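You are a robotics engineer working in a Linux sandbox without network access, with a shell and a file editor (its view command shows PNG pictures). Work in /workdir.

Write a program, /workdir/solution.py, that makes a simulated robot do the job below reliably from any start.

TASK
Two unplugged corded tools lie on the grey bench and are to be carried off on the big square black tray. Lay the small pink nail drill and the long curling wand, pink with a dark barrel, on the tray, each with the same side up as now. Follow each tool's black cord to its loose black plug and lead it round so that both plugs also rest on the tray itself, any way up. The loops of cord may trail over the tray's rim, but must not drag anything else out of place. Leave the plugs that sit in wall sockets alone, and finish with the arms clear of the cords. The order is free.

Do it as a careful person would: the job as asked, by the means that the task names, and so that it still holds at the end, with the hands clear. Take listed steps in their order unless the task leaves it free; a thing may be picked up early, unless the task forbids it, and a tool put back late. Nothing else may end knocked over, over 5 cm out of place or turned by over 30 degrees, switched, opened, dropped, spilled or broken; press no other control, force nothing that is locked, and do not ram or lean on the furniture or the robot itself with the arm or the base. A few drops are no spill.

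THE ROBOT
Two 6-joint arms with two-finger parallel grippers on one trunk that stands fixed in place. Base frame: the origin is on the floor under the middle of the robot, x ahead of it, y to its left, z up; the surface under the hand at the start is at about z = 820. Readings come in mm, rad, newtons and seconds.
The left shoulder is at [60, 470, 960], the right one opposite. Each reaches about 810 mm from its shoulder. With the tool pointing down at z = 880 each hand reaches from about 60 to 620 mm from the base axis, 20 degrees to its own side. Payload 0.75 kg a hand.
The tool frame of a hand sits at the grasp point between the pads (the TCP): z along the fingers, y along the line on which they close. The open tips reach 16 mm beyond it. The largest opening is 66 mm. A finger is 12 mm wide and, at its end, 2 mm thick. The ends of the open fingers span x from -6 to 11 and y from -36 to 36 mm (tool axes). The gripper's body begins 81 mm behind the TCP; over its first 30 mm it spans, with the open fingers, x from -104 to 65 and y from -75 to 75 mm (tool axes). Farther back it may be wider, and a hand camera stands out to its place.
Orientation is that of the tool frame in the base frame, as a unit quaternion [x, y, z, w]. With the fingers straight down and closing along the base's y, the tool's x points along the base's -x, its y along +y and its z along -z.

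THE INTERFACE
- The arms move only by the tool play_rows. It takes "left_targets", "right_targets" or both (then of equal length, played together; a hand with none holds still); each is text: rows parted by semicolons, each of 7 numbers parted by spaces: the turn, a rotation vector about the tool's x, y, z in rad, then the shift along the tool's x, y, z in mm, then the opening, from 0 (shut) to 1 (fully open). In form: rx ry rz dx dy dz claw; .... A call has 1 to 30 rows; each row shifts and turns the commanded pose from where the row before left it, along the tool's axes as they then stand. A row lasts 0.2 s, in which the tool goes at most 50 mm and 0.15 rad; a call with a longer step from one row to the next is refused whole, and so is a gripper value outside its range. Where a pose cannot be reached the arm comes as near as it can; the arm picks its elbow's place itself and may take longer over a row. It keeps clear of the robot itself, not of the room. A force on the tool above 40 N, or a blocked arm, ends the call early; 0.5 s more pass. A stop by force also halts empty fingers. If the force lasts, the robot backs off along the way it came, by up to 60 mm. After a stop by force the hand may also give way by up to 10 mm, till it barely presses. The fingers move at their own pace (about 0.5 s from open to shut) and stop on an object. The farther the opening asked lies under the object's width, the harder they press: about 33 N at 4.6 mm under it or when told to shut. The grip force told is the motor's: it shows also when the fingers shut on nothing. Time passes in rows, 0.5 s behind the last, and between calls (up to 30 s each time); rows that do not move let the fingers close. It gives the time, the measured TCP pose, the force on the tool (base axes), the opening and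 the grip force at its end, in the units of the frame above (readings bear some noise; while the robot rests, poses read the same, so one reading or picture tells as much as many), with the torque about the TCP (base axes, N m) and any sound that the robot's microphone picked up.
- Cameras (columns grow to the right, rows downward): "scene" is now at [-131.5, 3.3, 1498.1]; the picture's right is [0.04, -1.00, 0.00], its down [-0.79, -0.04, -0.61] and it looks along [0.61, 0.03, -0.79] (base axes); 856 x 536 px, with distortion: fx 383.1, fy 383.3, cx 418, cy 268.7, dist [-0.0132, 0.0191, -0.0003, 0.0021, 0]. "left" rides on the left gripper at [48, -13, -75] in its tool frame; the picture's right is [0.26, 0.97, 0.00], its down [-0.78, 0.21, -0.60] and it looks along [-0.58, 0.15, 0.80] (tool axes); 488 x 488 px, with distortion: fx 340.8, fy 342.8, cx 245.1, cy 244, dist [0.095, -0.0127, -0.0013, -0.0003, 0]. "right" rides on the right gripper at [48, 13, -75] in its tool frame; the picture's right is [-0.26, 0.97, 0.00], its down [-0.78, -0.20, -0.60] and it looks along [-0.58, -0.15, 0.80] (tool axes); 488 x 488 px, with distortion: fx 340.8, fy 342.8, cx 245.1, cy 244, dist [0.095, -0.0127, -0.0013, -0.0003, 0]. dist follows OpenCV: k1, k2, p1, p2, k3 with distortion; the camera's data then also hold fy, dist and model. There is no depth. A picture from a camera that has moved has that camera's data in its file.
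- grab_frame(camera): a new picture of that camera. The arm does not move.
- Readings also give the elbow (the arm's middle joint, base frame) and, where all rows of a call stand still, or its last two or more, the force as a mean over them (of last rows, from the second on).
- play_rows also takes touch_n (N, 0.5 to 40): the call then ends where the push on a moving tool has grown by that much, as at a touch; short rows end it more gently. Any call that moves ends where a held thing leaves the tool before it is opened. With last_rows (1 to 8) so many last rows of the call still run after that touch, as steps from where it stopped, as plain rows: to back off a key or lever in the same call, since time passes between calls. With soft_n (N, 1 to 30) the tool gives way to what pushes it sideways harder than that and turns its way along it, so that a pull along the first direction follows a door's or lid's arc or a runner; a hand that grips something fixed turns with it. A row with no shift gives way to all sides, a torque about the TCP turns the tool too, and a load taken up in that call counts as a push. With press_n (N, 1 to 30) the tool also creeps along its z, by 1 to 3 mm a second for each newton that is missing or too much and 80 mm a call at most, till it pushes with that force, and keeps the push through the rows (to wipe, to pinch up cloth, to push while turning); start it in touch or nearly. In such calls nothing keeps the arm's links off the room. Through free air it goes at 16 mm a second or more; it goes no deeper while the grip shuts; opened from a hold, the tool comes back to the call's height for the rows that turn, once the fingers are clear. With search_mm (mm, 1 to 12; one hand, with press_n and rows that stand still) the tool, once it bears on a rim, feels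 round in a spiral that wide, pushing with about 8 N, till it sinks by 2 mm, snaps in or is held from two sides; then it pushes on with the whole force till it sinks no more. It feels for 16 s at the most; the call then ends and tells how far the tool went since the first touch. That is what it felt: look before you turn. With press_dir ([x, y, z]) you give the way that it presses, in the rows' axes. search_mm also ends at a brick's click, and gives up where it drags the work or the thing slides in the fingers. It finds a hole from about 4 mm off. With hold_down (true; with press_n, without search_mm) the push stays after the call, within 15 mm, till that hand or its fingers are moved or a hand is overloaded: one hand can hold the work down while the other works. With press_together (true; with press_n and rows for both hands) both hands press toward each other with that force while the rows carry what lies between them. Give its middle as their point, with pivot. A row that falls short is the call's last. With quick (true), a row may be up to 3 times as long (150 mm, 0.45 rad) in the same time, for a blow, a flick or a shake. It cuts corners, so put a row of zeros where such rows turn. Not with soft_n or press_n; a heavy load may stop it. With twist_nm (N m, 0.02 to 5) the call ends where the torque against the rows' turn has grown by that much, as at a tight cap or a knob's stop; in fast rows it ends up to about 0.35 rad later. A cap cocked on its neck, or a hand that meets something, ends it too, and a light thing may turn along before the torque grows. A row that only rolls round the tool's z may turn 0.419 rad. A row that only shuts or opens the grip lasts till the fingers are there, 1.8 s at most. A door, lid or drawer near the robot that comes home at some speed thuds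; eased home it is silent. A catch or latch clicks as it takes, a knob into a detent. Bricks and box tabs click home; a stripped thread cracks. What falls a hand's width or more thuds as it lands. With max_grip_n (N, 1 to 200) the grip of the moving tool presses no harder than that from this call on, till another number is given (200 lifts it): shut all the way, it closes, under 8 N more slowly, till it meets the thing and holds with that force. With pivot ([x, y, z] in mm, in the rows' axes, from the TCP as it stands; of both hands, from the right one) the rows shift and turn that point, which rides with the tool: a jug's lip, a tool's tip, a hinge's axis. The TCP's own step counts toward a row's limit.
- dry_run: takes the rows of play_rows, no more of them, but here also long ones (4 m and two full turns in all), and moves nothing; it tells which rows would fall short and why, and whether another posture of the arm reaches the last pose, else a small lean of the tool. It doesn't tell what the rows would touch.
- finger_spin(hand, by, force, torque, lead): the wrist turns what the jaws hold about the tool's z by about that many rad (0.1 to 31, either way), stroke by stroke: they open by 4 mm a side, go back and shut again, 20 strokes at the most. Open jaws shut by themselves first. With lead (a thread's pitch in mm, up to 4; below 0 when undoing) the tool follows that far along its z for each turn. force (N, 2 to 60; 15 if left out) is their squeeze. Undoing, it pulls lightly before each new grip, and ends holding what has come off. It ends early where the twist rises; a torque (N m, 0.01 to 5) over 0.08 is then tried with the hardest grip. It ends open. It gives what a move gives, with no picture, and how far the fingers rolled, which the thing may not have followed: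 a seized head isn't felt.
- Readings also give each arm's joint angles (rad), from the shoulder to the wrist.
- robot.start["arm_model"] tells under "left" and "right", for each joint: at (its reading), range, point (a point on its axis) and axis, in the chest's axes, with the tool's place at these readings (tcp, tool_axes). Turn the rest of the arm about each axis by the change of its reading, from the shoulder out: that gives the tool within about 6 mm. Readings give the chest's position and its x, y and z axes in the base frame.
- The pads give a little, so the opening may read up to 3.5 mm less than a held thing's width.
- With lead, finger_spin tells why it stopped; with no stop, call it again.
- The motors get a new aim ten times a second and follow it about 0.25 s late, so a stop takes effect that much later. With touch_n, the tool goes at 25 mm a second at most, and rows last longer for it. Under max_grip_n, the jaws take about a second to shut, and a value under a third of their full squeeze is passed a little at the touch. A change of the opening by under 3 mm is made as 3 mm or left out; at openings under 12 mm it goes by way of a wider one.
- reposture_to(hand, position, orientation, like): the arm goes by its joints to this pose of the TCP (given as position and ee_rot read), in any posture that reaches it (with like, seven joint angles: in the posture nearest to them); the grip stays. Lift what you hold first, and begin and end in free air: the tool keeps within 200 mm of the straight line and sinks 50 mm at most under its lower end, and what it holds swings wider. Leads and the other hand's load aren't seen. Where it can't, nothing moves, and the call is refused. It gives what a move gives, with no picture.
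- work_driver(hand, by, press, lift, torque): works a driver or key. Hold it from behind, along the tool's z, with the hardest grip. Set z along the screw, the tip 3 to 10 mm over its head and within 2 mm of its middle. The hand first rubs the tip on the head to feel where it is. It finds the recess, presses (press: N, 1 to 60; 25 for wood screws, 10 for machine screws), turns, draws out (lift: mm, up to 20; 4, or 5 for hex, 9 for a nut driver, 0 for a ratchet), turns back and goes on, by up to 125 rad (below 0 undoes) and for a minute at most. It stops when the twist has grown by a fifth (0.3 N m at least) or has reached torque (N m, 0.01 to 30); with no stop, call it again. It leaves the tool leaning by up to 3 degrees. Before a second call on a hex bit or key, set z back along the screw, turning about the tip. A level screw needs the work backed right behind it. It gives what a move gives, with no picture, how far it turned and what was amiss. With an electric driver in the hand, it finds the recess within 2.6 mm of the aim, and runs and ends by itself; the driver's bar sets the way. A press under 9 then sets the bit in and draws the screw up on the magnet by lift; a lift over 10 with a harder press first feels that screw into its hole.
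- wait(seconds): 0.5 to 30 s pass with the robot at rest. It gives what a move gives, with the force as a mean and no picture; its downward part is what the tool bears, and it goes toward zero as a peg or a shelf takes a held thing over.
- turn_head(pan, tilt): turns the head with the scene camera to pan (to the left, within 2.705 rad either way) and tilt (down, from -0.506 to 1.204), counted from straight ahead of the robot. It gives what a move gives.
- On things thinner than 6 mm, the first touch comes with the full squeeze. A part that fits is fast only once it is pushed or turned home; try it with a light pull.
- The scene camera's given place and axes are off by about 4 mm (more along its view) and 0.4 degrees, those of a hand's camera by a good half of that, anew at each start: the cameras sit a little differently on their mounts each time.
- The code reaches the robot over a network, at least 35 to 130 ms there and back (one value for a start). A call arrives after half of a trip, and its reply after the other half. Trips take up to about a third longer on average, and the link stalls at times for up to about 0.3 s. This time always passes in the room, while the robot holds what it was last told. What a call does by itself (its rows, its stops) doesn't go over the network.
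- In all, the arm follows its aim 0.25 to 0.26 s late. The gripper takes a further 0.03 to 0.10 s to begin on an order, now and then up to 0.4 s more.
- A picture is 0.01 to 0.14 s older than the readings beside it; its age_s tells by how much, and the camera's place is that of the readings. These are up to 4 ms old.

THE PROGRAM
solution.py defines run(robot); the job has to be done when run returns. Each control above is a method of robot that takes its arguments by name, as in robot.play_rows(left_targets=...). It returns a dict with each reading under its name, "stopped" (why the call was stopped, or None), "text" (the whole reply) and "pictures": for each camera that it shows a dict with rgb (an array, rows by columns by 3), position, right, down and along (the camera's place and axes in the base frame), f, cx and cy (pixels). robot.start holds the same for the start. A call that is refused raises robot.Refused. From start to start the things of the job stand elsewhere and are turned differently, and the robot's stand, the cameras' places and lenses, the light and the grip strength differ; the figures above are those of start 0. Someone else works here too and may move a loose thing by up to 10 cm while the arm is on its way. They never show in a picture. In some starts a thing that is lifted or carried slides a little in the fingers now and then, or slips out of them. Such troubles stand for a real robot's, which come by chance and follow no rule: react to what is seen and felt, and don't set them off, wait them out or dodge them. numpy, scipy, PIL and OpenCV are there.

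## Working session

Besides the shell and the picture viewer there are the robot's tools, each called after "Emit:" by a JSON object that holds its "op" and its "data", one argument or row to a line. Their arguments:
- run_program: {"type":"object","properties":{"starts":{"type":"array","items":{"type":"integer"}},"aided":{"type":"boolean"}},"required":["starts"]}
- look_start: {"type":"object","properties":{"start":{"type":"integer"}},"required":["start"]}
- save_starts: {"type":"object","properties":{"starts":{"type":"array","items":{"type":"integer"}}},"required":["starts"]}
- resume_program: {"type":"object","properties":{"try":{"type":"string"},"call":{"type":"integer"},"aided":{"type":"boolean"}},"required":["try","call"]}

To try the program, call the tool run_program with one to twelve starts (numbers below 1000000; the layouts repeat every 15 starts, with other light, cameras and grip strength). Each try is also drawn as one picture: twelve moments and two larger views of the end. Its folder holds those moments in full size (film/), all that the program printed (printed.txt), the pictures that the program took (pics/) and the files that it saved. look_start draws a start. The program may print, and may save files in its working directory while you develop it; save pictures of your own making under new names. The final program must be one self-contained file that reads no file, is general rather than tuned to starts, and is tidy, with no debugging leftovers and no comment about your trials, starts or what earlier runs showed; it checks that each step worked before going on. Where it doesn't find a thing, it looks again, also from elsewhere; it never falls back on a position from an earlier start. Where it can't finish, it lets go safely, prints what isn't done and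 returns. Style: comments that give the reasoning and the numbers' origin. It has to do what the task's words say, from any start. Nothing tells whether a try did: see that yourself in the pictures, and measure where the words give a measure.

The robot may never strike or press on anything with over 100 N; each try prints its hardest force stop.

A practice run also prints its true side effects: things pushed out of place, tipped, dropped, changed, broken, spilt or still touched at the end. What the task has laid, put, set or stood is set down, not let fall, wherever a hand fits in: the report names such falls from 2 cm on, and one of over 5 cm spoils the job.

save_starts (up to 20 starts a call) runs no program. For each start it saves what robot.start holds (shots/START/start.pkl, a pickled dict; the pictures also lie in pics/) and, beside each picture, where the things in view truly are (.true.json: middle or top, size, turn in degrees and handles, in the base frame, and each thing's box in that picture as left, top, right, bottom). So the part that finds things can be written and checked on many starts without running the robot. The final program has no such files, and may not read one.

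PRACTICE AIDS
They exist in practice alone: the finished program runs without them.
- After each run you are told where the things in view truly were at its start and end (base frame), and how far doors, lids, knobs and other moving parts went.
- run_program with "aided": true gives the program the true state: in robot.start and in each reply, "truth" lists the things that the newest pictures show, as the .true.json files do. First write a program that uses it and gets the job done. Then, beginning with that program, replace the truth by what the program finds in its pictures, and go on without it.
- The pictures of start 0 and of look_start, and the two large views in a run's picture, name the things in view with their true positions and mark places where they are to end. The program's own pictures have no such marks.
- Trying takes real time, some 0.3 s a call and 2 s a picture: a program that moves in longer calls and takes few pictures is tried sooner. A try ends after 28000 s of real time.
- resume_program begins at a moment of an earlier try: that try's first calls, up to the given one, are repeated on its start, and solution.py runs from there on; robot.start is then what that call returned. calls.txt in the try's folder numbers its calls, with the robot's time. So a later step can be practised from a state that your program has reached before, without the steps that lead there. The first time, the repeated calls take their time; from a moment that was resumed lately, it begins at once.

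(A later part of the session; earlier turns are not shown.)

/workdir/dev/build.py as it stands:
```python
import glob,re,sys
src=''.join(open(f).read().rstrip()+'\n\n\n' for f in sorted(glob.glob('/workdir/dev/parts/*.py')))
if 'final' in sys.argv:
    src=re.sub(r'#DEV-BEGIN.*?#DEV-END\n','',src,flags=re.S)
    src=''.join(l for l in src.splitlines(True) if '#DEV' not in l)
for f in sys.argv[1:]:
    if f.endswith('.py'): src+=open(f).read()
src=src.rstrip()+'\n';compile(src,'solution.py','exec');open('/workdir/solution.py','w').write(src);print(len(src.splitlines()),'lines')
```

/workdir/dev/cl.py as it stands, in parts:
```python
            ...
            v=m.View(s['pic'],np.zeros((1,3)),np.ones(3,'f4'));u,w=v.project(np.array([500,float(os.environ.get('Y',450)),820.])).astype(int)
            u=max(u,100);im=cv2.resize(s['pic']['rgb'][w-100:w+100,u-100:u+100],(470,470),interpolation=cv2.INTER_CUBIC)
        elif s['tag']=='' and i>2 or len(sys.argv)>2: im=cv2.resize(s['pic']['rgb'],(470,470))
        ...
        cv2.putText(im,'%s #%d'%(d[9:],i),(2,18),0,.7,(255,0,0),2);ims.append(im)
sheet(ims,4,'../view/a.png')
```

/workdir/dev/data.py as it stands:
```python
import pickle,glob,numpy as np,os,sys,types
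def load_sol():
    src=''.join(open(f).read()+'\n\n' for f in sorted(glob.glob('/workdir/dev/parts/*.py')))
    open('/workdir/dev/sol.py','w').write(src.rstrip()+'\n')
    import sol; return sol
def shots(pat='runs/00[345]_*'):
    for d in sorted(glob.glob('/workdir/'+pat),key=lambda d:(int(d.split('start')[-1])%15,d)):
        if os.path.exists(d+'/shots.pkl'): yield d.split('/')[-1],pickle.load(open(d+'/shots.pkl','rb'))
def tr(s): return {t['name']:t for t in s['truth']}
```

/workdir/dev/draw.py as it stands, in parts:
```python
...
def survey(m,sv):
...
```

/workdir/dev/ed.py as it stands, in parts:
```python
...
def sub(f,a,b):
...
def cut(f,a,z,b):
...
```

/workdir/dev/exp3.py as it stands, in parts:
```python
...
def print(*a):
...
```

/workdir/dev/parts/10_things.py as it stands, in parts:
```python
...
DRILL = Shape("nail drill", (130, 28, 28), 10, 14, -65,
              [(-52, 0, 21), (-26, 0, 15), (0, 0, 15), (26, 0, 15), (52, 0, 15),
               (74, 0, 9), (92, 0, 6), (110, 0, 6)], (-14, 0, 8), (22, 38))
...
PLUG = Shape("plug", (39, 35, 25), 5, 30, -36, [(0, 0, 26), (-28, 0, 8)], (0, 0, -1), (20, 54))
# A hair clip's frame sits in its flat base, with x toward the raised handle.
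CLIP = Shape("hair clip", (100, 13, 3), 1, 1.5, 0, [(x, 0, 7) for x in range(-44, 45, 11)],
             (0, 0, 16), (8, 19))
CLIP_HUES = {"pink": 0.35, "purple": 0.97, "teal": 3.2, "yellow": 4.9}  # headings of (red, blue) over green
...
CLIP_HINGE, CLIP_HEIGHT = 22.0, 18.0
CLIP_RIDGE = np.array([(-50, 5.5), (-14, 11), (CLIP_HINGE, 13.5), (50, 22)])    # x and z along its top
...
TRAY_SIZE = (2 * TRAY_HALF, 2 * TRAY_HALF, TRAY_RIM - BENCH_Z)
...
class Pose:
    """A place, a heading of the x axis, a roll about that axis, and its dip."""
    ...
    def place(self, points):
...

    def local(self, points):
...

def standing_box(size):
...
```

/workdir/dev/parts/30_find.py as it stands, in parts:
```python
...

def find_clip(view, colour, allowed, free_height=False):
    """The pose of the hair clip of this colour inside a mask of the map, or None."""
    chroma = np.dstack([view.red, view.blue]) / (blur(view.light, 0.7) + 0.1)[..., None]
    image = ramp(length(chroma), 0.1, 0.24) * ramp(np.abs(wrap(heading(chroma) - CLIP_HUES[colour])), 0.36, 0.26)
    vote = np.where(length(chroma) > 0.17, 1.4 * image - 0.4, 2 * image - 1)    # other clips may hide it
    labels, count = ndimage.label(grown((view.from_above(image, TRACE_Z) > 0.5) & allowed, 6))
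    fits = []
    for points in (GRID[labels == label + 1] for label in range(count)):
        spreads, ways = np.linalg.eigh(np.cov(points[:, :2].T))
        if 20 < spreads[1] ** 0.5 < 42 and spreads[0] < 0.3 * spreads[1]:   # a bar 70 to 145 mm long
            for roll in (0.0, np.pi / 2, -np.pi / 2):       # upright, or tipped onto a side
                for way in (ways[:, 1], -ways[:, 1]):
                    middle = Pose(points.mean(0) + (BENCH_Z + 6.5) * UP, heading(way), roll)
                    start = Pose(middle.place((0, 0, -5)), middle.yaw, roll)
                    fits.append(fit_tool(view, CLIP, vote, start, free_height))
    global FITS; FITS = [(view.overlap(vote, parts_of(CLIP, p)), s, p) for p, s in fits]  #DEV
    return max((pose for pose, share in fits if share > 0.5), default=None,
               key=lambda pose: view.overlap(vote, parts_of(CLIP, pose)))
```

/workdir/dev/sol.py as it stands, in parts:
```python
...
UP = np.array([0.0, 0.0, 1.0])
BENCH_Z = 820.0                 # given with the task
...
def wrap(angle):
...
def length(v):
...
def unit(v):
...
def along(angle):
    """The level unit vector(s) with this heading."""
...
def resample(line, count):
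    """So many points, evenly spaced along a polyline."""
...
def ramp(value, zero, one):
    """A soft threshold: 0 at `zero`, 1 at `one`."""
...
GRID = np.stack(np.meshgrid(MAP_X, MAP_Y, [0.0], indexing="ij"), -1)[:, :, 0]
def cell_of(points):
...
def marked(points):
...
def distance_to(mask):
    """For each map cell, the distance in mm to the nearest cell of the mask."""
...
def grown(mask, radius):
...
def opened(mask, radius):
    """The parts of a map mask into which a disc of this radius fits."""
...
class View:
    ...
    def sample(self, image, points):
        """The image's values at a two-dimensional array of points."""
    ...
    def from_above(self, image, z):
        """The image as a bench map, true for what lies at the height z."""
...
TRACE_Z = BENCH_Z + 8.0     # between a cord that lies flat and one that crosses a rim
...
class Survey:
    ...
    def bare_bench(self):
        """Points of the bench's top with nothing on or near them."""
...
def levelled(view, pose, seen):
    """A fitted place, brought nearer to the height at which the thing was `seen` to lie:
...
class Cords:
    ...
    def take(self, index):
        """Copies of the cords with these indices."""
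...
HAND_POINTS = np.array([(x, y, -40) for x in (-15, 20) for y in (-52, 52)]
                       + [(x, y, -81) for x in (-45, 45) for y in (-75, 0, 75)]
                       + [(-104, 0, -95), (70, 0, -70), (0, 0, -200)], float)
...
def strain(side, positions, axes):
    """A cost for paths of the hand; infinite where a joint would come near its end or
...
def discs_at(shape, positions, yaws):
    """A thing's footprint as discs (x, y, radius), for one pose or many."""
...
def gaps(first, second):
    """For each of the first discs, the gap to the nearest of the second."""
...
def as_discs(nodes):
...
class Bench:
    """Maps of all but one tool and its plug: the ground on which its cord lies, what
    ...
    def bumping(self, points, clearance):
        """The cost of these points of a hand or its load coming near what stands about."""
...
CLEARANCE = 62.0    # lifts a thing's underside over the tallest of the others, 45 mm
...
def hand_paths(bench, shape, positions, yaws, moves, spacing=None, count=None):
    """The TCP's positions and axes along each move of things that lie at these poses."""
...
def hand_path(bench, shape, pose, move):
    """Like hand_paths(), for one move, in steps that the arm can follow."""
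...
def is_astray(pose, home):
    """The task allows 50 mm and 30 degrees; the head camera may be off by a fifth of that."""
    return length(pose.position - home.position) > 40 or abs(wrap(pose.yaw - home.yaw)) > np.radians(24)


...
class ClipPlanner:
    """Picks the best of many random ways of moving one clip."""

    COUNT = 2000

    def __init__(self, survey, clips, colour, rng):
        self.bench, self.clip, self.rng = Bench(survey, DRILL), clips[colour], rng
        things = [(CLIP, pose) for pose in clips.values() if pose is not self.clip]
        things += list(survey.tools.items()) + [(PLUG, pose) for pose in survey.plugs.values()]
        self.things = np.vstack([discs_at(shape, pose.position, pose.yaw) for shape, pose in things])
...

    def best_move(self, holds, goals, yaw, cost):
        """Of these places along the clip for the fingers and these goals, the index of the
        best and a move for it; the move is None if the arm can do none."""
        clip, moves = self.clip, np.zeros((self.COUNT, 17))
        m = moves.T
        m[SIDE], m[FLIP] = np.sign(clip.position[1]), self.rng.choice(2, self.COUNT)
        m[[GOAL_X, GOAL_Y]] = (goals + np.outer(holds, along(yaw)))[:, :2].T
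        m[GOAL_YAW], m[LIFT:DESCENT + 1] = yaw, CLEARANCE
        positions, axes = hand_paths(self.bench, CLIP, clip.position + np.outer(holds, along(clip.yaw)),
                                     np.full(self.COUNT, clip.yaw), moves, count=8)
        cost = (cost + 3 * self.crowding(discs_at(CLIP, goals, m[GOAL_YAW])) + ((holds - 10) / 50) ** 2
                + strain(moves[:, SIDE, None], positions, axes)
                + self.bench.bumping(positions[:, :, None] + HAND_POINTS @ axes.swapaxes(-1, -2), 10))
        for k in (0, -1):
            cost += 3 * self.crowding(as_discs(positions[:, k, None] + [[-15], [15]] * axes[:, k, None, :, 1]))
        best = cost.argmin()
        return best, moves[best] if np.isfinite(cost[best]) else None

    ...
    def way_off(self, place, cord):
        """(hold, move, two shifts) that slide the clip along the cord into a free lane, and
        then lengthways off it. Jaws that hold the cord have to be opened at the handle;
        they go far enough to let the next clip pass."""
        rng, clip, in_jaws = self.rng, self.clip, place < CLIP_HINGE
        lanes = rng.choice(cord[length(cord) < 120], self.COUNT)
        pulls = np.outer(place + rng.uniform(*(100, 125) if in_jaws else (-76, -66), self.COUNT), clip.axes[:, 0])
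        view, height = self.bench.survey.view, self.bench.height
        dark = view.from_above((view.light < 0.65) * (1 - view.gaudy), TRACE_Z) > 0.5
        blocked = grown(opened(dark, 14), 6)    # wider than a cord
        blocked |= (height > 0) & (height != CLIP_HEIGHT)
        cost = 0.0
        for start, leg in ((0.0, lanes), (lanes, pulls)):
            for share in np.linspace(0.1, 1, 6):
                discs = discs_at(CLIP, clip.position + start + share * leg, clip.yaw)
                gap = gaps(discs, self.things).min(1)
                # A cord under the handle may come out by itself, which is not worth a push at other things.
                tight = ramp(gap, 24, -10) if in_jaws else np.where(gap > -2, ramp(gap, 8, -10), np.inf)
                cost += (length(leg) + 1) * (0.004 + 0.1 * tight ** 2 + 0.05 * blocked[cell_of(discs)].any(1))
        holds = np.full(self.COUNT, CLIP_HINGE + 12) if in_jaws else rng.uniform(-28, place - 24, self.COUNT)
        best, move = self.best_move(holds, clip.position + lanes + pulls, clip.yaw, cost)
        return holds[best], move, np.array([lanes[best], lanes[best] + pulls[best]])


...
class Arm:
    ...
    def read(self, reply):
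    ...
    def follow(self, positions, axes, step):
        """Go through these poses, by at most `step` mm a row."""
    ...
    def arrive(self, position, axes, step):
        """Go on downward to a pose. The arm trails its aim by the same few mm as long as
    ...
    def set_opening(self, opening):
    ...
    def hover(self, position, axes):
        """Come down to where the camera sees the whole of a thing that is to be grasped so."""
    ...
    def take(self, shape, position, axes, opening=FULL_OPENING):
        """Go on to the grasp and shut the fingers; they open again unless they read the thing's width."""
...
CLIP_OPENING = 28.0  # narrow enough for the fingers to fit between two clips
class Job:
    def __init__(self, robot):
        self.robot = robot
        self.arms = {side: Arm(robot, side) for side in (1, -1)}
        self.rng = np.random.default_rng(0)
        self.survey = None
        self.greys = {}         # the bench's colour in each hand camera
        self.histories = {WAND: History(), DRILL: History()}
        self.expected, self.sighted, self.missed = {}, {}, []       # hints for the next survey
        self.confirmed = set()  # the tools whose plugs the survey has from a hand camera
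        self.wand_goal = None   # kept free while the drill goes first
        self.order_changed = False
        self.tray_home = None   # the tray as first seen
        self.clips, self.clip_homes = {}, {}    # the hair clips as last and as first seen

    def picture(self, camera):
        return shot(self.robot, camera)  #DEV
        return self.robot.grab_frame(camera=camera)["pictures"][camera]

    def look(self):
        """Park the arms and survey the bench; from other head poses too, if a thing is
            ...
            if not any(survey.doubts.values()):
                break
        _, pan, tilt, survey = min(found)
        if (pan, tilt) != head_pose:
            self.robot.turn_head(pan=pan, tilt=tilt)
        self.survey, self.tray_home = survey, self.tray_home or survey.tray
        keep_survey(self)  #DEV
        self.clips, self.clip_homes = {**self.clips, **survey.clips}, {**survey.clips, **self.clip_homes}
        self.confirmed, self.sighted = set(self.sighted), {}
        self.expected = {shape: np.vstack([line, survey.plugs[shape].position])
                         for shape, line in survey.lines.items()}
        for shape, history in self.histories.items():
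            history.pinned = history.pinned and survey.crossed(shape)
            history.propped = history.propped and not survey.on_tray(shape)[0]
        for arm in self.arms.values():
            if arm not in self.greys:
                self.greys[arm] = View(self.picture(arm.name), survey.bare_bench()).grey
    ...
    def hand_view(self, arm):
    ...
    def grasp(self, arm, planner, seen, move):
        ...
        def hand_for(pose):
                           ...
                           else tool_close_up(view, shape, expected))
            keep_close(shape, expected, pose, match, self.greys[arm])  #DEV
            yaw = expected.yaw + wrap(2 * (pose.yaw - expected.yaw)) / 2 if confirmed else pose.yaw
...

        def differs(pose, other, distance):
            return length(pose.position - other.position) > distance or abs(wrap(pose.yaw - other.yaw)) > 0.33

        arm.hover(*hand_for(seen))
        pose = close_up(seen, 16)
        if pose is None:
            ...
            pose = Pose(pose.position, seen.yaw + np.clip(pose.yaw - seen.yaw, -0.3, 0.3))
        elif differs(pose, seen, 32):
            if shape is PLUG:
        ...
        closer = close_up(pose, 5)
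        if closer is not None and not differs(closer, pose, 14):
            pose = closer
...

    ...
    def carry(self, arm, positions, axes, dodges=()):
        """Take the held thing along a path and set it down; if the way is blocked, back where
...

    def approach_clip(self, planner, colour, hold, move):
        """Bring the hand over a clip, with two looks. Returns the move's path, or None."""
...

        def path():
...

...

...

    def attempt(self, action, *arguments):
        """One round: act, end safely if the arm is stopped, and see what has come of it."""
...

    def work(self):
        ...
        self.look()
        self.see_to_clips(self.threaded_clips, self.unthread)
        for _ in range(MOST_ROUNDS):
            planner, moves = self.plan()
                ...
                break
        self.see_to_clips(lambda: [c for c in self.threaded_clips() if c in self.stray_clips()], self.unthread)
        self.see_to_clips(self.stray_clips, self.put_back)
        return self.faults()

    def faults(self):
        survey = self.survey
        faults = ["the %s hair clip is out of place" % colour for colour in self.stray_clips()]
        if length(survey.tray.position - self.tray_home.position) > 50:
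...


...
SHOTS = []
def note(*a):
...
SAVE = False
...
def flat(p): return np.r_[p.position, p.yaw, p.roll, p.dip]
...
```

```bash
cd /workdir/dev && cat ed.py && cat > parts/77_clips.py <<'E'
# ---------------------------------------------------------------- the hair clips
# A clip that a cord runs through would be carried off. It is slid off that cord and laid
# aside first, and put back at the end, like any clip that a cord has pushed or tipped.

RIGHTING_LEAN = 1.05    # leaves a tipped clip 30 degrees from upright; from 47 it falls onto its base


def differs(pose, other, distance, angle):
    return length(pose.position - other.position) > distance or abs(wrap(pose.yaw - other.yaw)) > angle


def is_astray(pose, home):
    """The task allows 50 mm and 30 degrees; the head camera may be off by a fifth of that."""
    return differs(pose, home, 40, np.radians(24))


def crossing(survey, clip):
    """Where along a clip a cord crosses it, whether it runs through the clip rather than
    over it, and that cord's points from there; or None."""
    view, xs = survey.view, np.arange(-42.0, 45.0, 2.0)
    ridge = clip.place(np.c_[xs, 0 * xs, np.interp(xs, *CLIP_RIDGE.T)])
    colour = view.sample(np.hypot(view.red, view.blue), np.array([ridge, ridge + 2 * UP])).max(0)
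    bare = colour.min() > 0.65 * np.median(colour)      # a cord that lies on top halves the colour
    for line in survey.lines.values():
        points = resample(line, 300)
        (x, y, _), ways = clip.local(points).T, unit(ndimage.gaussian_filter1d(points, 4, axis=0, order=1))
        for k in np.flatnonzero((y[:-1] * y[1:] <= 0) & (np.abs(x[1:]) < CLIP.size[0] / 2)):
            if abs(ways[k] @ clip.axes[:, 1]) > 0.55:
                return SimpleNamespace(place=x[k], through=bare, cord=points - points[k])
    return None


def sweep_distance(survey):
    """A map of the distance from all that the cords pass over on their way to the tray."""
    swept = np.zeros(GRID.shape[:2], np.uint8)
    for shape, line in survey.lines.items():
        points = np.vstack([line, survey.plugs[shape].position, survey.tray.place(standing_box(TRAY_SIZE))])
        cv2.fillConvexPoly(swept, cv2.convexHull(np.stack(cell_of(points)[::-1], 1).astype(np.int32)), 1)
    return distance_to(swept > 0)


class ClipPlanner:
    """Picks the best of many random ways of moving one clip."""

    COUNT = 2000

    def __init__(self, survey, clips, colour, rng):
        self.survey, self.bench, self.rng = survey, Bench(survey, DRILL), rng
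        self.colour, self.clip = colour, clips[colour]
        things = [(CLIP, pose) for pose in clips.values() if pose is not self.clip]
        things += list(survey.tools.items()) + [(PLUG, pose) for pose in survey.plugs.values()]
        self.things = np.vstack([discs_at(shape, pose.position, pose.yaw) for shape, pose in things])
        self.cords = as_discs(np.vstack([resample(line, 80) for line in survey.lines.values()]))

    def crowding(self, discs):
        return (ramp(gaps(discs, self.things).min(1), 20, -10) + ramp(gaps(discs, self.cords).min(1), 20, -10))

    def best_move(self, holds, goals, yaws, cost, lean=0.0):
        """Of these places along the clip for the fingers and these goals, the index of the
        best and a move for it; the move is None if the arm can do none."""
        clip, moves = self.clip, np.zeros((self.COUNT, 17))
        m = moves.T
        m[SIDE], m[FLIP] = np.sign(clip.position[1]), self.rng.choice(2, self.COUNT)
        m[GOAL_YAW], m[GOAL_ROLL], m[LIFT:DESCENT + 1] = yaws, lean, CLEARANCE
        m[[GOAL_X, GOAL_Y]] = (goals + holds[:, None] * along(m[GOAL_YAW]))[:, :2].T
        positions, axes = hand_paths(self.bench, CLIP, clip.position + np.outer(holds, along(clip.yaw)),
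                                     np.full(self.COUNT, clip.yaw), moves, count=8)
        cost = (cost + 3 * self.crowding(discs_at(CLIP, goals, m[GOAL_YAW]))
                + strain(moves[:, SIDE, None], positions, axes)
                + 20 * np.abs(np.abs(axes[:, -1, 2, 1]) - abs(np.sin(lean)))    # reaching far rolls the hand
                + self.bench.bumping(positions[:, :, None] + HAND_POINTS @ axes.swapaxes(-1, -2), 10))
        for k in (0, -1):
            cost += 3 * self.crowding(as_discs(positions[:, k, None] + [[-15], [15]] * axes[:, k, None, :, 1]))
        best = cost.argmin()
        return best, moves[best] if np.isfinite(cost[best]) else None

    def way_to(self, goals, yaws, cost, lean=0.0):
        """A move that carries the clip by its hinge: elsewhere the fingers hold only thin edges."""
        return self.best_move(np.full(self.COUNT, CLIP_HINGE), goals, yaws, cost, lean)[1]

    def way_home(self, home):
        """A move back to about where the clip lay."""
        shifts = self.rng.uniform(-15, 15, (self.COUNT, 3)) * (1, 1, 0)
        return self.way_to(home.position + shifts, home.yaw, (length(shifts) / 25) ** 2)

    def way_aside(self, roll=0.0):
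        """A move to bare bench that no cord will sweep, which also rights a clip with this roll."""
        bare = self.survey.bare_bench()
        goals = self.rng.choice(bare[length(bare - self.clip.position) < 350], self.COUNT)
        yaws = self.clip.yaw + self.rng.uniform(-1, 1, self.COUNT) * roll
        cells = cell_of(discs_at(CLIP, goals, yaws))
        cost = (6 * ramp(distance_to(~grown(marked(bare), 6))[cells].min(1), 50, 0) ** 2
                + 6 * ramp(sweep_distance(self.survey)[cells].min(1), 120, 0)
                + 0.002 * length(goals - self.clip.position))
        return self.way_to(goals, yaws, cost, -np.sign(roll) * RIGHTING_LEAN)

    def way_off(self, cord):
        """(hold, move, two shifts) that slide the clip along the cord into a free lane, and
        then lengthways off it. Jaws that hold the cord have to be opened at the handle;
        otherwise the fingers take the end that goes ahead, 35 mm or more from the cord."""
        rng, clip, in_jaws = self.rng, self.clip, cord.through and cord.place < CLIP_HINGE
        ways = rng.choice([1] if in_jaws else [-1] if cord.through else [-1, 1], self.COUNT)
        holds = cord.place + ways * rng.uniform(35, 45, self.COUNT)
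        if in_jaws:
            holds[:] = CLIP_HINGE + 12
        lanes = rng.choice(cord.cord[length(cord.cord) < 120], self.COUNT)
        pulls = np.outer(cord.place + ways * rng.uniform(*(85, 100) if in_jaws else (66, 76), self.COUNT),
                         clip.axes[:, 0])
        view, height = self.survey.view, self.bench.height
        dark = view.from_above((view.light < 0.65) * (1 - view.gaudy), TRACE_Z) > 0.5
        blocked = grown(opened(dark, 14), 6)    # wider than a cord
        blocked |= (height > 0) & (height != CLIP_HEIGHT)
        cost = (np.abs(holds) - 36).clip(0)
        for start, leg in ((0.0, lanes), (lanes, pulls)):
            for share in np.linspace(0.1, 1, 6):
                discs = discs_at(CLIP, clip.position + start + share * leg, clip.yaw)
                gap = gaps(discs, self.things).min(1)
                # A cord that is not pinched may come out by itself, which is not worth a push at other things.
                tight = ramp(gap, 24, -10) if in_jaws else np.where(gap > -2, ramp(gap, 8, -10), np.inf)
                cost += (length(leg) + 1) * (0.004 + 0.1 * tight ** 2 + 0.05 * blocked[cell_of(discs)].any(1))
        best, move = self.best_move(holds, clip.position + lanes + pulls, clip.yaw, cost)
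        return holds[best], move, np.array([lanes[best], lanes[best] + pulls[best]])
E
cat > e11.py <<'E'
from ed import *
import re
s=open('parts/77_clips.py').read()
s=s.replace('cord=points - points[k])','points=points - points[k],\n                                       in_jaws=bare and x[k] < CLIP_HINGE)').replace('cord.cord','cord.points').replace('cord.through and cord.place < CLIP_HINGE','cord.in_jaws')
open('parts/77_clips.py','w').write(s)
sub('10','(0, 0, 16), (8, 19))','(0, 0, 12), (5, 24))')
sub('10',"with x toward the raised handle.","with x toward the raised handle. To take\n# it by that base, the fingertips are aimed 4 mm into the bench; the soft arm gives.")
sub('30','def find_clip(view, colour, allowed, free_height=False):\n    """The pose of the hair clip of this colour inside a mask of the map, or None."""',
 'def find_clip(view, colour, allowed, close=False):\n    """The pose of the hair clip of this colour inside a mask of the map, or None. Only a\n    close view tells whether it stands or is tipped onto a side."""')
sub('30','for roll in (0.0, np.pi / 2, -np.pi / 2):       # upright, or tipped onto a side','for roll in (0.0, np.pi / 2, -np.pi / 2) if close else (0.0,):')
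sub('30','vote, start, free_height))','vote, start, close))')
cut('90','        def differs(pose','        arm.hover(*hand_for(seen))','')
sub('90','differs(pose, seen, 32)','differs(pose, seen, 32, 0.33)')
sub('90','differs(closer, pose, 14)','differs(closer, pose, 14, 0.33)')
sub('90','''    def picture(self''','''        self.standing = {}      # where each clip was last known to stand upright

    def picture(self''')
sub('90','as first seen\n\n        self.standing','as first seen\n        self.standing')
sub('90','''        self.confirmed, self.sighted = set(''','''        self.standing = {**self.clip_homes, **self.standing}
        self.confirmed, self.sighted = set(''')
cut('90','    def approach_clip','    def attempt(','''    def clip_close_up(self, arm, planner):
        """A clip's footprint as this arm's readings have it, and its roll; or None twice."""
        view = self.hand_view(arm)
        fit = find_clip(view, planner.colour, length((GRID - planner.clip.position)[..., :2]) < 100, close=True)
        note("clip close", len(SHOTS) - 1, fit and flat(fit) - flat(planner.clip), [round(f[0]) for f in FITS])  #DEV
        if fit is None:
            return None, None
        middle = Pose(fit.place((0, 0, 5)) - 5 * UP, fit.yaw)
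        return Pose(levelled(view, middle, planner.clip), fit.yaw), fit.roll

    def approach_clip(self, planner, hold, move):
        """Bring the hand over a clip, with two looks. Returns the move's path, or None."""
        arm, pose = self.arms[move[SIDE]], planner.clip
        for approach in (arm.hover, arm.draw_near):
            approach(*[poses[0] for poses in planner.path(pose, hold, move)])
            pose = self.clip_close_up(arm, planner)[0]
            if pose is None or is_astray(pose, planner.clip):
                return None
        # The arm's own error is the same at the goal.
        move[[GOAL_X, GOAL_Y]] += (pose.position - planner.clip.position)[:2]
        move[GOAL_YAW] += wrap(pose.yaw - planner.clip.yaw)
        return planner.path(pose, hold, move)

    def slide_clip(self, planner, cord):
        hold, move, shifts = planner.way_off(cord)
        note("UNTHREAD", planner.colour, cord.place, cord.through, hold, shifts.round().tolist())  #DEV
        if move is None or not (path := self.approach_clip(planner, hold, move)):
            return
        arm, position, axes = self.arms[move[SIDE]], path[0][0], path[1][0]
        if cord.in_jaws:    # with the fingertips on it, 8 mm over the bench, the handle is right down
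            arm.set_opening(5.0)
            arm.arrive(position + 11 * UP, axes, 6)
            arm.follow(arm.aim + shifts, [axes] * 2, 7)
        elif arm.take(CLIP, position, axes, CLIP_OPENING):
            arm.follow(arm.aim + shifts + 4 * UP, [axes] * 2, 7)
            arm.set_opening(arm.release)

    def carry_clip(self, planner, move):
        note("CARRY CLIP", planner.colour, move)  #DEV
        if move is not None and (path := self.approach_clip(planner, CLIP_HINGE, move)):
            arm = self.arms[move[SIDE]]
            if arm.take(CLIP, path[0][0], path[1][0], CLIP_OPENING):
                self.carry(arm, *path)

    def clear_away(self, planner):
        cord = crossing(self.survey, planner.clip)
        if cord:
            self.slide_clip(planner, cord)
        else:
            self.carry_clip(planner, planner.way_aside())

    def put_back(self, planner):
        """Take a close look at a clip that has moved, and do the next thing that it needs."""
        home = self.clip_homes[planner.colour]
        move = planner.way_home(home)
        if move is None:
            return
        arm = self.arms[move[SIDE]]
        arm.hover(*[poses[0] for poses in planner.path(planner.clip, 0.0, move)])
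        pose, roll = self.clip_close_up(arm, planner)
        note("INSPECT", planner.colour, roll)  #DEV
        if roll == 0:
            self.standing[planner.colour] = planner.clip
        if not roll and not is_astray(planner.clip, home):
            return
        if cord := crossing(self.survey, planner.clip):
            self.slide_clip(planner, cord)
        elif roll:
            planner.clip = pose
            self.carry_clip(planner, planner.way_aside(roll))
        else:
            self.carry_clip(planner, move)

    def clips_in_the_way(self):
        """The nearest first, as it opens the way for those behind it."""
        swept, found = sweep_distance(self.survey) < 20, []
        for colour, pose in sorted(self.survey.clips.items(), key=lambda item: item[1].position[0]):
            cord = crossing(self.survey, pose)
            if cord and cord.through or is_astray(pose, self.clip_homes[colour]) and swept[cell_of(pose.position)]:
                found.append(colour)
        return found

    def stray_clips(self):
        """Those out of place, and those that may have tipped: that shifts a clip by 13 mm."""
        return [colour for colour, pose in self.survey.clips.items()
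                if is_astray(pose, self.clip_homes[colour]) or differs(pose, self.standing[colour], 6, 0.1)]

    def see_to_clips(self, pending, action, rounds):
        """Act on each clip for as long as it is listed, but for so many rounds at most."""
        tried = []
        while colours := [colour for colour in pending() if tried.count(colour) < rounds]:
            tried.append(colours[0])
            self.attempt(action, ClipPlanner(self.survey, self.clips, colours[0], self.rng))

''')
sub('90','self.see_to_clips(self.threaded_clips, self.unthread)\n        for _','self.see_to_clips(self.clips_in_the_way, self.clear_away, 4)\n        for _')
cut('90','        self.see_to_clips(lambda','        return self.faults()','''        self.see_to_clips(self.stray_clips, self.put_back, 8)
''')
sub('90','"the %s hair clip is out of place"','"the %s hair clip is out of place or tipped"')
sub('77','''    def best_move(''','''    def path(self, pose, hold, move):
        """The hand's way in a move of the clip, which lies at this pose and is held there."""
        positions, axes = hand_path(self.bench, CLIP, Pose(pose.place((hold, 0, 0)), pose.yaw), move)
        positions[-1, 2] = BENCH_Z + 17     # the fingertips on the bench, however the hand leans
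        return positions, axes

    def best_move(''')
E
python e11.py; cat > x_clip.py <<'E'
HOMES = {'pink': (484, 497, -92), 'purple': (512, 499, -89), 'teal': (482, 607, -92), 'yellow': (514, 609, -84)}
def run(robot):
    global SAVE; SAVE = True
    job = Job(robot)
    job.clip_homes = {c: Pose((x, y, 821.5), np.radians(a)) for c, (x, y, a) in HOMES.items()}
    job.look()
    job.see_to_clips(job.stray_clips, job.put_back, 4)
    print(job.faults())
E
python build.py x_clip.py; tail -3 ../runs/028_start208/calls.txt
```

```text
import glob
def _f(f): return glob.glob('/workdir/dev/parts/%s*.py'%f)[0]
def sub(f,a,b):
    f=_f(f);t=open(f).read(); assert t.count(a)==1,(f,a,t.count(a)); open(f,'w').write(t.replace(a,b))
def cut(f,a,z,b):
    f=_f(f);t=open(f).read(); assert t.count(a)==1,(f,a,t.count(a)); i=t.index(a); j=t.index(z,i) if z else len(t); open(f,'w').write(t[:i]+b+t[j:])
2318 lines
121 300.6 s play_rows
122 301.7 s turn_head
123 301.8 s grab_frame
```

```bash
cd /workdir/dev && grep -n "turn_head" ../runs/028_start208/calls.txt | tr '\n' ' '; echo;  grep -n "turn_head" ../runs/028_start199/calls.txt | tr '\n' ' '
```

```text
3:3 5.9 s turn_head 17:17 30.8 s turn_head 31:31 55.3 s turn_head 47:47 113.3 s turn_head 63:63 168.5 s turn_head 79:79 219.5 s turn_head 96:96 261.1 s turn_head 109:109 281.6 s turn_head 122:122 301.7 s turn_head 
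3:3 6.0 s turn_head 17:17 31.1 s turn_head 30:30 60.1 s turn_head 47:47 115.9 s turn_head 64:64 171.1 s turn_head 80:80 221.9 s turn_head 98:98 286.7 s turn_head 112:112 308.6 s turn_head 126:126 331.4 s turn_head 143:143 358.3 s turn_head 
```

Emit:
{"op": "resume_program", "data": {
  "try": "028_start208",
  "call": 95
}}

```text
start 208: the program ran to its end; ended at 512 s after 151 calls; force stops 1, the hardest at 40 N; side effects: bench clip tipped; bench clip was pushed out of place; picture: runs/029_start208/film.png
truly, at the start (base frame, mm): nail drill middle [290.0, 289.0, 834.0], turned 155.0 degrees; serving tray middle [395.0, 33.0, 827.0], turned 3.0 degrees; curling wand middle [395.0, -295.0, 841.0], turned -173.0 degrees; curling wand plug middle [284.0, -254.0, 839.0], turned 28.0 degrees; nail drill plug middle [646.0, 369.0, 841.0], turned -107.0 degrees; nail drill switch middle [293.0, 288.0, 851.0], turned to -12.0 degrees (shut -12.0, open 12.0); nail drill bit middle [202.0, 330.0, 834.0], turned to 0.0 degrees (shut 0.0, open 360.0); colour mixer paddle middle [662.0, 155.0, 1083.0], turned to 0.0 degrees (shut 0.0, open 360.0); curling wand switch middle [403.0, -364.0, 865.0], turned to -12.0 degrees (shut -12.0, open 12.0); nail drill cord middle [332.0, 397.0, 827.0]; colour mixer switch middle [604.0, 93.0, 841.0], turned to -12.0 degrees (shut -12.0, open 12.0)
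truly, at the end (base frame, mm): nail drill middle [439.0, 133.0, 838.0], turned 165.0 degrees; serving tray middle [395.0, 33.0, 827.0], turned 3.0 degrees; curling wand middle [364.0, 40.0, 845.0], turned -139.0 degrees; curling wand plug middle [327.0, -54.0, 845.0], turned 44.0 degrees; nail drill plug middle [531.0, 11.0, 845.0], turned -170.0 degrees; sectioning clip lever middle [467.0, 483.0, 832.0], turned to -0.0 degrees (shut 0.0, open 30.0); colour scale tare button middle [504.0, -480.0, 839.0], slid to -0.0 (shut 0.0, open 2.0); sectioning clip middle [467.0, 484.0, 821.0], turned -91.0 degrees; sectioning clip lever middle [480.0, 605.0, 832.0], turned to -0.0 degrees (shut 0.0, open 30.0); curling wand cord middle [365.0, -241.0, 835.0]; sectioning clip middle [480.0, 605.0, 821.0], turned -92.0 degrees; sectioning clip lever middle [522.0, 610.0, 832.0], turned to -0.0 degrees (shut 0.0, open 30.0); sectioning clip middle [522.0, 611.0, 821.0], turned -87.0 degrees; colour scale middle [590.0, -425.0, 829.0], turned -90.0 degrees; sectioning clip middle [599.0, 526.0, 833.0], turned 1.0 degrees; sectioning clip lever middle [599.0, 516.0, 830.0], turned to -0.0 degrees (shut 0.0, open 30.0)
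truly, parts that move: nail drill switch turns from -12 (shut) to 12 (open) degrees: -12 at the start, -12 to -12 on the way, -12 at the end; nail drill bit turns from 0 (shut) to 360 (open) degrees: 0 at the start, 0 to 0 on the way, 0 at the end; colour mixer paddle turns from 0 (shut) to 360 (open) degrees: 0 at the start, 0 to 0 on the way, 0 at the end; curling wand switch turns from -12 (shut) to 12 (open) degrees: -12 at the start, -12 to -12 on the way, -12 at the end; colour mixer switch turns from -12 (shut) to 12 (open) degrees: -12 at the start, -12 to -12 on the way, -12 at the end; sectioning clip lever turns from 0 (shut) to 30 (open) degrees: -0 at the start, -0 to -0 on the way, -0 at the end; sectioning clip lever turns from 0 (shut) to 30 (open) degrees: -0 at the start, -0 to -0 on the way, -0 at the end; sectioning clip lever turns from 0 (shut) to 30 (open) degrees: -0 at the start, -0 to -0 on the way, -0 at the end
['the purple hair clip is out of place or tipped', "the nail drill's plug is not lying on the tray"]
```

```bash
cd /workdir/dev && cat > clog.sh <<'E'
awk '/UNTHREAD|CARRY|INSPECT|STOP|stopped|clip close/{print;next} /doubts/{print substr($0,15)} / w ([0-3][0-9]|[0-9])\./{print}' ../runs/$1/log.txt | sed 's/ q \[[^]]*\]//; s/  */ /g' | cut -c1-130
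E
sh clog.sh 029_start208 | head -120; sed -i "s/(470,470)/(380,380)/g; s/sheet(ims,4/sheet(ims,5/" cl.py; python cl.py '029*208'
```

```text
[('pi', 541, 272, -91), ('pu', 503, 538, -97), ('te', 483, 608, -91), ('ye', 519, 631, -74)]
clip close 3 [-1.25 4.29 2.5 -0.04 0. 0. ] [3821, 4111, 1637, 2051, 1612, 2134]
INSPECT pink 0.00
UNTHREAD pink -14.99 False 29.51 [[-60.0, 29.0, 0.0], [-61.0, -28.0, 0.0]]
clip close 4 [ 0.08 4.44 4.5 -0.04 0. 0. ] [4322, 4379, 2475, 2363, 2441, 2294]
clip close 5 [-0.57 -0.36 2.5 -0.05 0. 0. ] [6572, 6804, 4318, 3787, 4310, 3797]
 left 276.70 [539. 243. 868.] [2.8 3.9 8.7] F [-0.4, 1.1, 4.0] w 27.70 
 left 277.90 [536. 238. 826.] [ 6.8 5. 16.5] F [3.3, 0.0, 9.2] w 27.70 
 left 279.10 [536. 238. 826.] [ 6.9 4.9 16.2] F [-12.8, 7.2, 7.6] w 13.30 
 left 283.50 [475. 209. 830.] [ 7.2 9. 12.2] F [-13.6, 12.0, 7.0] w 12.60 
 left 284.60 [475. 209. 830.] [3.3 4.7 7.3] F [-6.7, 4.1, 3.6] w 29.50 
 left 286.60 [478. 214. 965.] [ -1.3 3.5 -14.5] F [1.3, -1.1, -8.7] w 29.50 
[('pi', 473, 243, -83), ('pu', 503, 538, -97), ('te', 483, 608, -92), ('ye', 519, 631, -72)]
clip close 7 None []
INSPECT pink None
CARRY CLIP pink [ 0. 1. 0. 0. 0. 0. 0. 0. 468.44 467.21 -1.61 62. 62. 62. 0. 0. 0. ]
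clip close 8 [-0.71 3.08 3.5 -0.02 0. 0. ] [3485, 2554, 3415, 2710, 3430, 2758, 5024, 5338, 2811, 2902, 2785, 2925]
clip close 9 [ -0.36 -20.97 5.5 -0.03 0. 0. ] [9108, 9882, 3196, 9240, 2028, 8623]
 left 304.90 [475. 221. 868.] [1.1 3.5 7.7] F [-0.2, -0.1, 4.2] w 27.70 
 left 306.30 [474. 196. 828.] [0.6 6.9 7.7] F [-14.8, 10.6, 5.3] w 27.40 
 left 307.50 [474. 196. 828.] [1.4 6. 7.5] F [-13.1, 9.8, 3.8] w 11.90 
 left 312.50 [468. 445. 878.] [2. 1.4 4.8] F [8.0, -1.2, 1.8] w 11.90 
 left 313.60 [468. 445. 859.] [ 4.4 1.7 12.2] F [2.1, -0.7, 5.4] w 11.90 
 left 315.00 [464. 443. 822.] [ 5. 3.5 14.7] F [0.6, -0.5, 11.8] w 11.90 
 left 316.10 [464. 443. 822.] [ 7.3 3.5 15.2] F [0.4, 0.7, 7.8] w 27.40 
 left 318.10 [471. 447. 957.] [-1.9 3.2 -8.5] F [0.8, -0.7, -8.3] w 27.70 
[('pi', 474, 487, -90), ('pu', 503, 538, -98), ('te', 483, 609, -92), ('ye', 519, 632, -74)]
clip close 12 [-5.9 8.03 6. -0.05 0. 0. ] [4459, 4596, 1949, 2328, 1865, 2311]
INSPECT pink 0.00
[('pi', 473, 487, -91), ('pu', 503, 537, -98), ('te', 483, 608, -91), ('ye', 519, 632, -74)]
clip close 14 [-4.51 5.69 -2. 3.24 0. 0. ] [2619, 2356, 1288, 2552, 1334, 2411]
INSPECT purple 0.00
[('pi', 473, 487, -90), ('pu', 503, 538, -97), ('te', 483, 608, -91), ('ye', 519, 632, -74)]
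clip close 16 [-11.95 8.68 -8. -0.22 -1.57 0. ] [284, 388, 554, 369, 552, 558]
INSPECT yellow -1.57
CARRY CLIP yellow [ 0. 1. 1. 0. 0. 0. 0. 1.05 282.07 518.3 -3.06 62. 62. 62. 0. 0. 0. ]
clip close 17 [ 1.53 -9.44 9.5 0.14 0. 0. ] [2487, 2603, 943, 1259, 1309, 1063]
clip close 18 [-7.32 3.14 -5.5 -0. -1.57 0. ] [-267, -577, 579, 493, -258, 641]
 left 363.40 [517. 607. 872.] [ 1.8 -1.5 8.5] F [-13.0, -4.4, 0.9] w 27.70 
 left 364.80 [512. 617. 817.] [ 8.9 0.4 24.1] F [-0.2, -0.8, 19.6] w 27.00 
 left 365.90 [512. 617. 817.] [10.8 0.9 24.1] F [1.9, 0.0, 17.2] w 10.10 
 left 372.50 [281. 518. 869.] [3.8 3.1 6.7] F [1.7, 2.2, 5.2] w 9.70 
 left 373.70 [281. 518. 859.] [3.7 3.3 6.8] F [0.4, 1.9, 6.2] w 9.70 
 left 375.10 [277. 515. 827.] [ 7.3 5.3 20.1] F [2.6, 1.5, 1.5] w 9.70 stopped in row 4 (left hand): the force on the tool passed 
STOPPED
 left 376.30 [284. 520. 847.] [0. 0. 0.1] F [-1.3, -1.4, 0.8] w 25.90 
 left 378.20 [277. 598. 937.] [-0.5 -3. -6.3] F [0.5, -1.7, -9.7] w 25.90 
[('pi', 473, 487, -90), ('pu', 503, 538, -99), ('te', 483, 608, -91), ('ye', 311, 509, -166)]
clip close 21 [ 3.55 -2.59 16.5 0.12 1.57 0. ] [1668, 2069, 1346, 3043, 1455, 2604]
INSPECT purple 1.57
CARRY CLIP purple [ 0. 1. 0. 0. 0. 0. 0. -1.05 385.67 582.23 -0.17 62. 62. 62. 0. 0. 0. ]
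clip close 22 [-0.3 30.04 -2.1 -0.08 0. 0. ] [3694, 3823, 2189, 3456, 2317, 3127]
clip close 23 [ 0.52 1.15 5.9 -0.02 1.57 0. ] [5550, 5408, 2735, 6225, 3200, 5961]
 left 400.30 [499. 549. 877.] [-2.2 -2.6 1.5] F [-8.1, -2.5, 1.4] w 27.70 
 left 401.70 [498. 520. 837.] [-0.9 0.2 4.7] F [2.0, 0.3, 5.2] w 27.70 
 left 402.90 [498. 520. 837.] [-0.7 0.1 4.2] F [4.1, 0.5, 8.3] w 13.30 
 left 408.30 [381. 583. 869.] [ 1.2 -0.6 3.9] F [2.9, 1.7, 4.9] w 13.30 
 left 409.40 [381. 583. 859.] [ 1.6 -0.5 3.8] F [2.1, 1.2, 3.9] w 13.30 
 left 410.60 [380. 584. 830.] [ 2.7 -0.7 14.1] F [-1.3, -2.2, 20.8] w 13.30 
 left 411.80 [380. 584. 830.] [ 2.8 -0.7 14.1] F [-1.4, -2.2, 21.5] w 29.20 
 left 413.80 [398. 660. 920.] [-1.6 -4.5 -8.2] F [-5.2, -5.6, -4.2] w 29.20 
[('pi', 470, 486, -91), ('pu', 376, 569, -17), ('te', 484, 609, -92), ('ye', 312, 510, -165)]
clip close 26 [-9.9 8.63 11.5 0.08 1.57 0. ] [2826, 2807, 1304, 3279, 1730, 3064]
INSPECT purple 1.57
CARRY CLIP purple [ 0. 1. 0. 0. 0. 0. 0. -1.05 625.43 440.97 0.23 62. 62. 62. 0. 0. 0. ]
clip close 27 [-1.67 5.94 10.4 0. 1.57 0. ] [3446, 3582, 2049, 3604, 2225, 3292]
clip close 28 [-17.8 2.96 0.4 -0.03 0. 0. ] [6617, 6892, 4241, 6352, 4715, 5590]
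 left 431.10 [386. 568. 876.] [0.8 0.9 4.3] F [1.1, 1.3, 6.0] w 28.10 
 left 432.40 [369. 569. 832.] [ 1.5 -0.7 5. ] F [1.9, -1.2, 8.1] w 28.10 
 left 433.60 [369. 569. 832.] [ 1.4 -0.4 4.8] F [-1.2, -0.7, 4.6] w 12.20 
 left 439.60 [608. 444. 869.] [-4.1 -1.2 0.2] F [-18.6, -4.1, 4.4] w 12.20 
 left 440.80 [608. 444. 859.] [-3.9 -1.4 0.6] F [-16.4, -4.6, 4.9] w 12.20 
 left 441.90 [612. 445. 833.] [ 0.4 -1.7 17.3] F [-19.6, -3.6, 16.1] w 12.20 
 left 443.10 [612. 445. 833.] [ 1.4 -1.6 17.3] F [-22.4, -5.5, 16.3] w 28.40 
 left 445.10 [598. 520. 923.] [ -3.4 -5.9 -23.1] F [1.0, -0.2, -8.4] w 28.40 
[('pi', 470, 486, -92), ('pu', 604, 529, -3), ('te', 484, 609, -92), ('ye', 311, 509, -166)]
clip close 31 [-11.02 -1.45 -1.5 0.03 0. 0. ] [3778, 4008, 1776, 3606, 2276, 3473]
INSPECT purple 0.00
CARRY CLIP purple [ 0. 1. 0. 0. 0. 0. 0. 0. 515.59 477.55 -1.55 62. 62. 62. 0. 0. 0. ]
clip close 32 [-26.19 -1.92 10. 0.04 0. 0. ] [4155, 4397, 3145, 3556, 3242, 3503]
clip close 33 [-40.58 -5.15 9.5 -0.05 0. 0. ] [7308, 7675, 5649, 6882, 6049, 6422]
[('pi', 470, 486, -92), ('pu', 604, 529, -4), ('te', 484, 609, -92), ('ye', 311, 509, -166)]
clip close 35 [-6.06 3.65 5. -0.05 0. 0. ] [4934, 4502, 2575, 2754, 2502, 2740]
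INSPECT yellow 0.00
CARRY CLIP yellow [ 0. 1. 1. 0. 0. 0. 0. 0. 528.64 588.44 -1.47 62. 62. 62. 0. 0. 0. ]
clip close 36 [-5.75 2.88 5.5 -0.05 0. 0. ] [3983, 3607, 2117, 2232, 2024, 2197]
clip close 37 [-7.55 -0.72 7.5 -0.06 0. 0. ] [8626, 7599, 3813, 4437, 3716, 4309]
 left 480.00 [285. 510. 874.] [ 0.7 -0.2 4.8] F [0.8, 0.2, 7.4] w 28.10 
 left 481.20 [284. 505. 832.] [1.3 0.8 5. ] F [-1.1, 1.5, 12.4] w 28.10 
 left 482.40 [284. 505. 832.] [1. 2.8 4.7] F [0.1, 4.5, 12.1] w 11.90 
 left 488.00 [523. 588. 877.] [-2.4 -5.3 3.3] F [-10.1, -2.3, 2.7] w 11.90 
 left 489.10 [523. 588. 859.] [ 0.8 -3.9 6.3] F [1.9, -0.3, 5.7] w 11.90 
 left 490.50 [523. 592. 828.] [ 2.1 -3.5 9.5] F [3.7, 0.0, 9.7] w 11.90 
 left 491.70 [523. 592. 828.] [-0.2 -2.7 8.5] F [-8.7, -3.8, 10.8] w 26.60 
 left 493.70 [522. 590. 963.] [ -3.6 -1.6 -17.4] F [0.9, 1.6, -7.1] w 27.70 
[('pi', 470, 487, -92), ('pu', 607, 529, -4), ('te', 484, 609, -92), ('ye', 527, 615, -86)]
clip close 40 [-3.98 -1.53 2.5 -0.07 0. 0. ] [3797, 4002, 2121, 1974, 2147, 1980]
INSPECT yellow 0.00
[('pi', 470, 487, -91), ('pu', 608, 529, -5), ('te', 484, 609, -91), ('ye', 527, 615, -86)]
```

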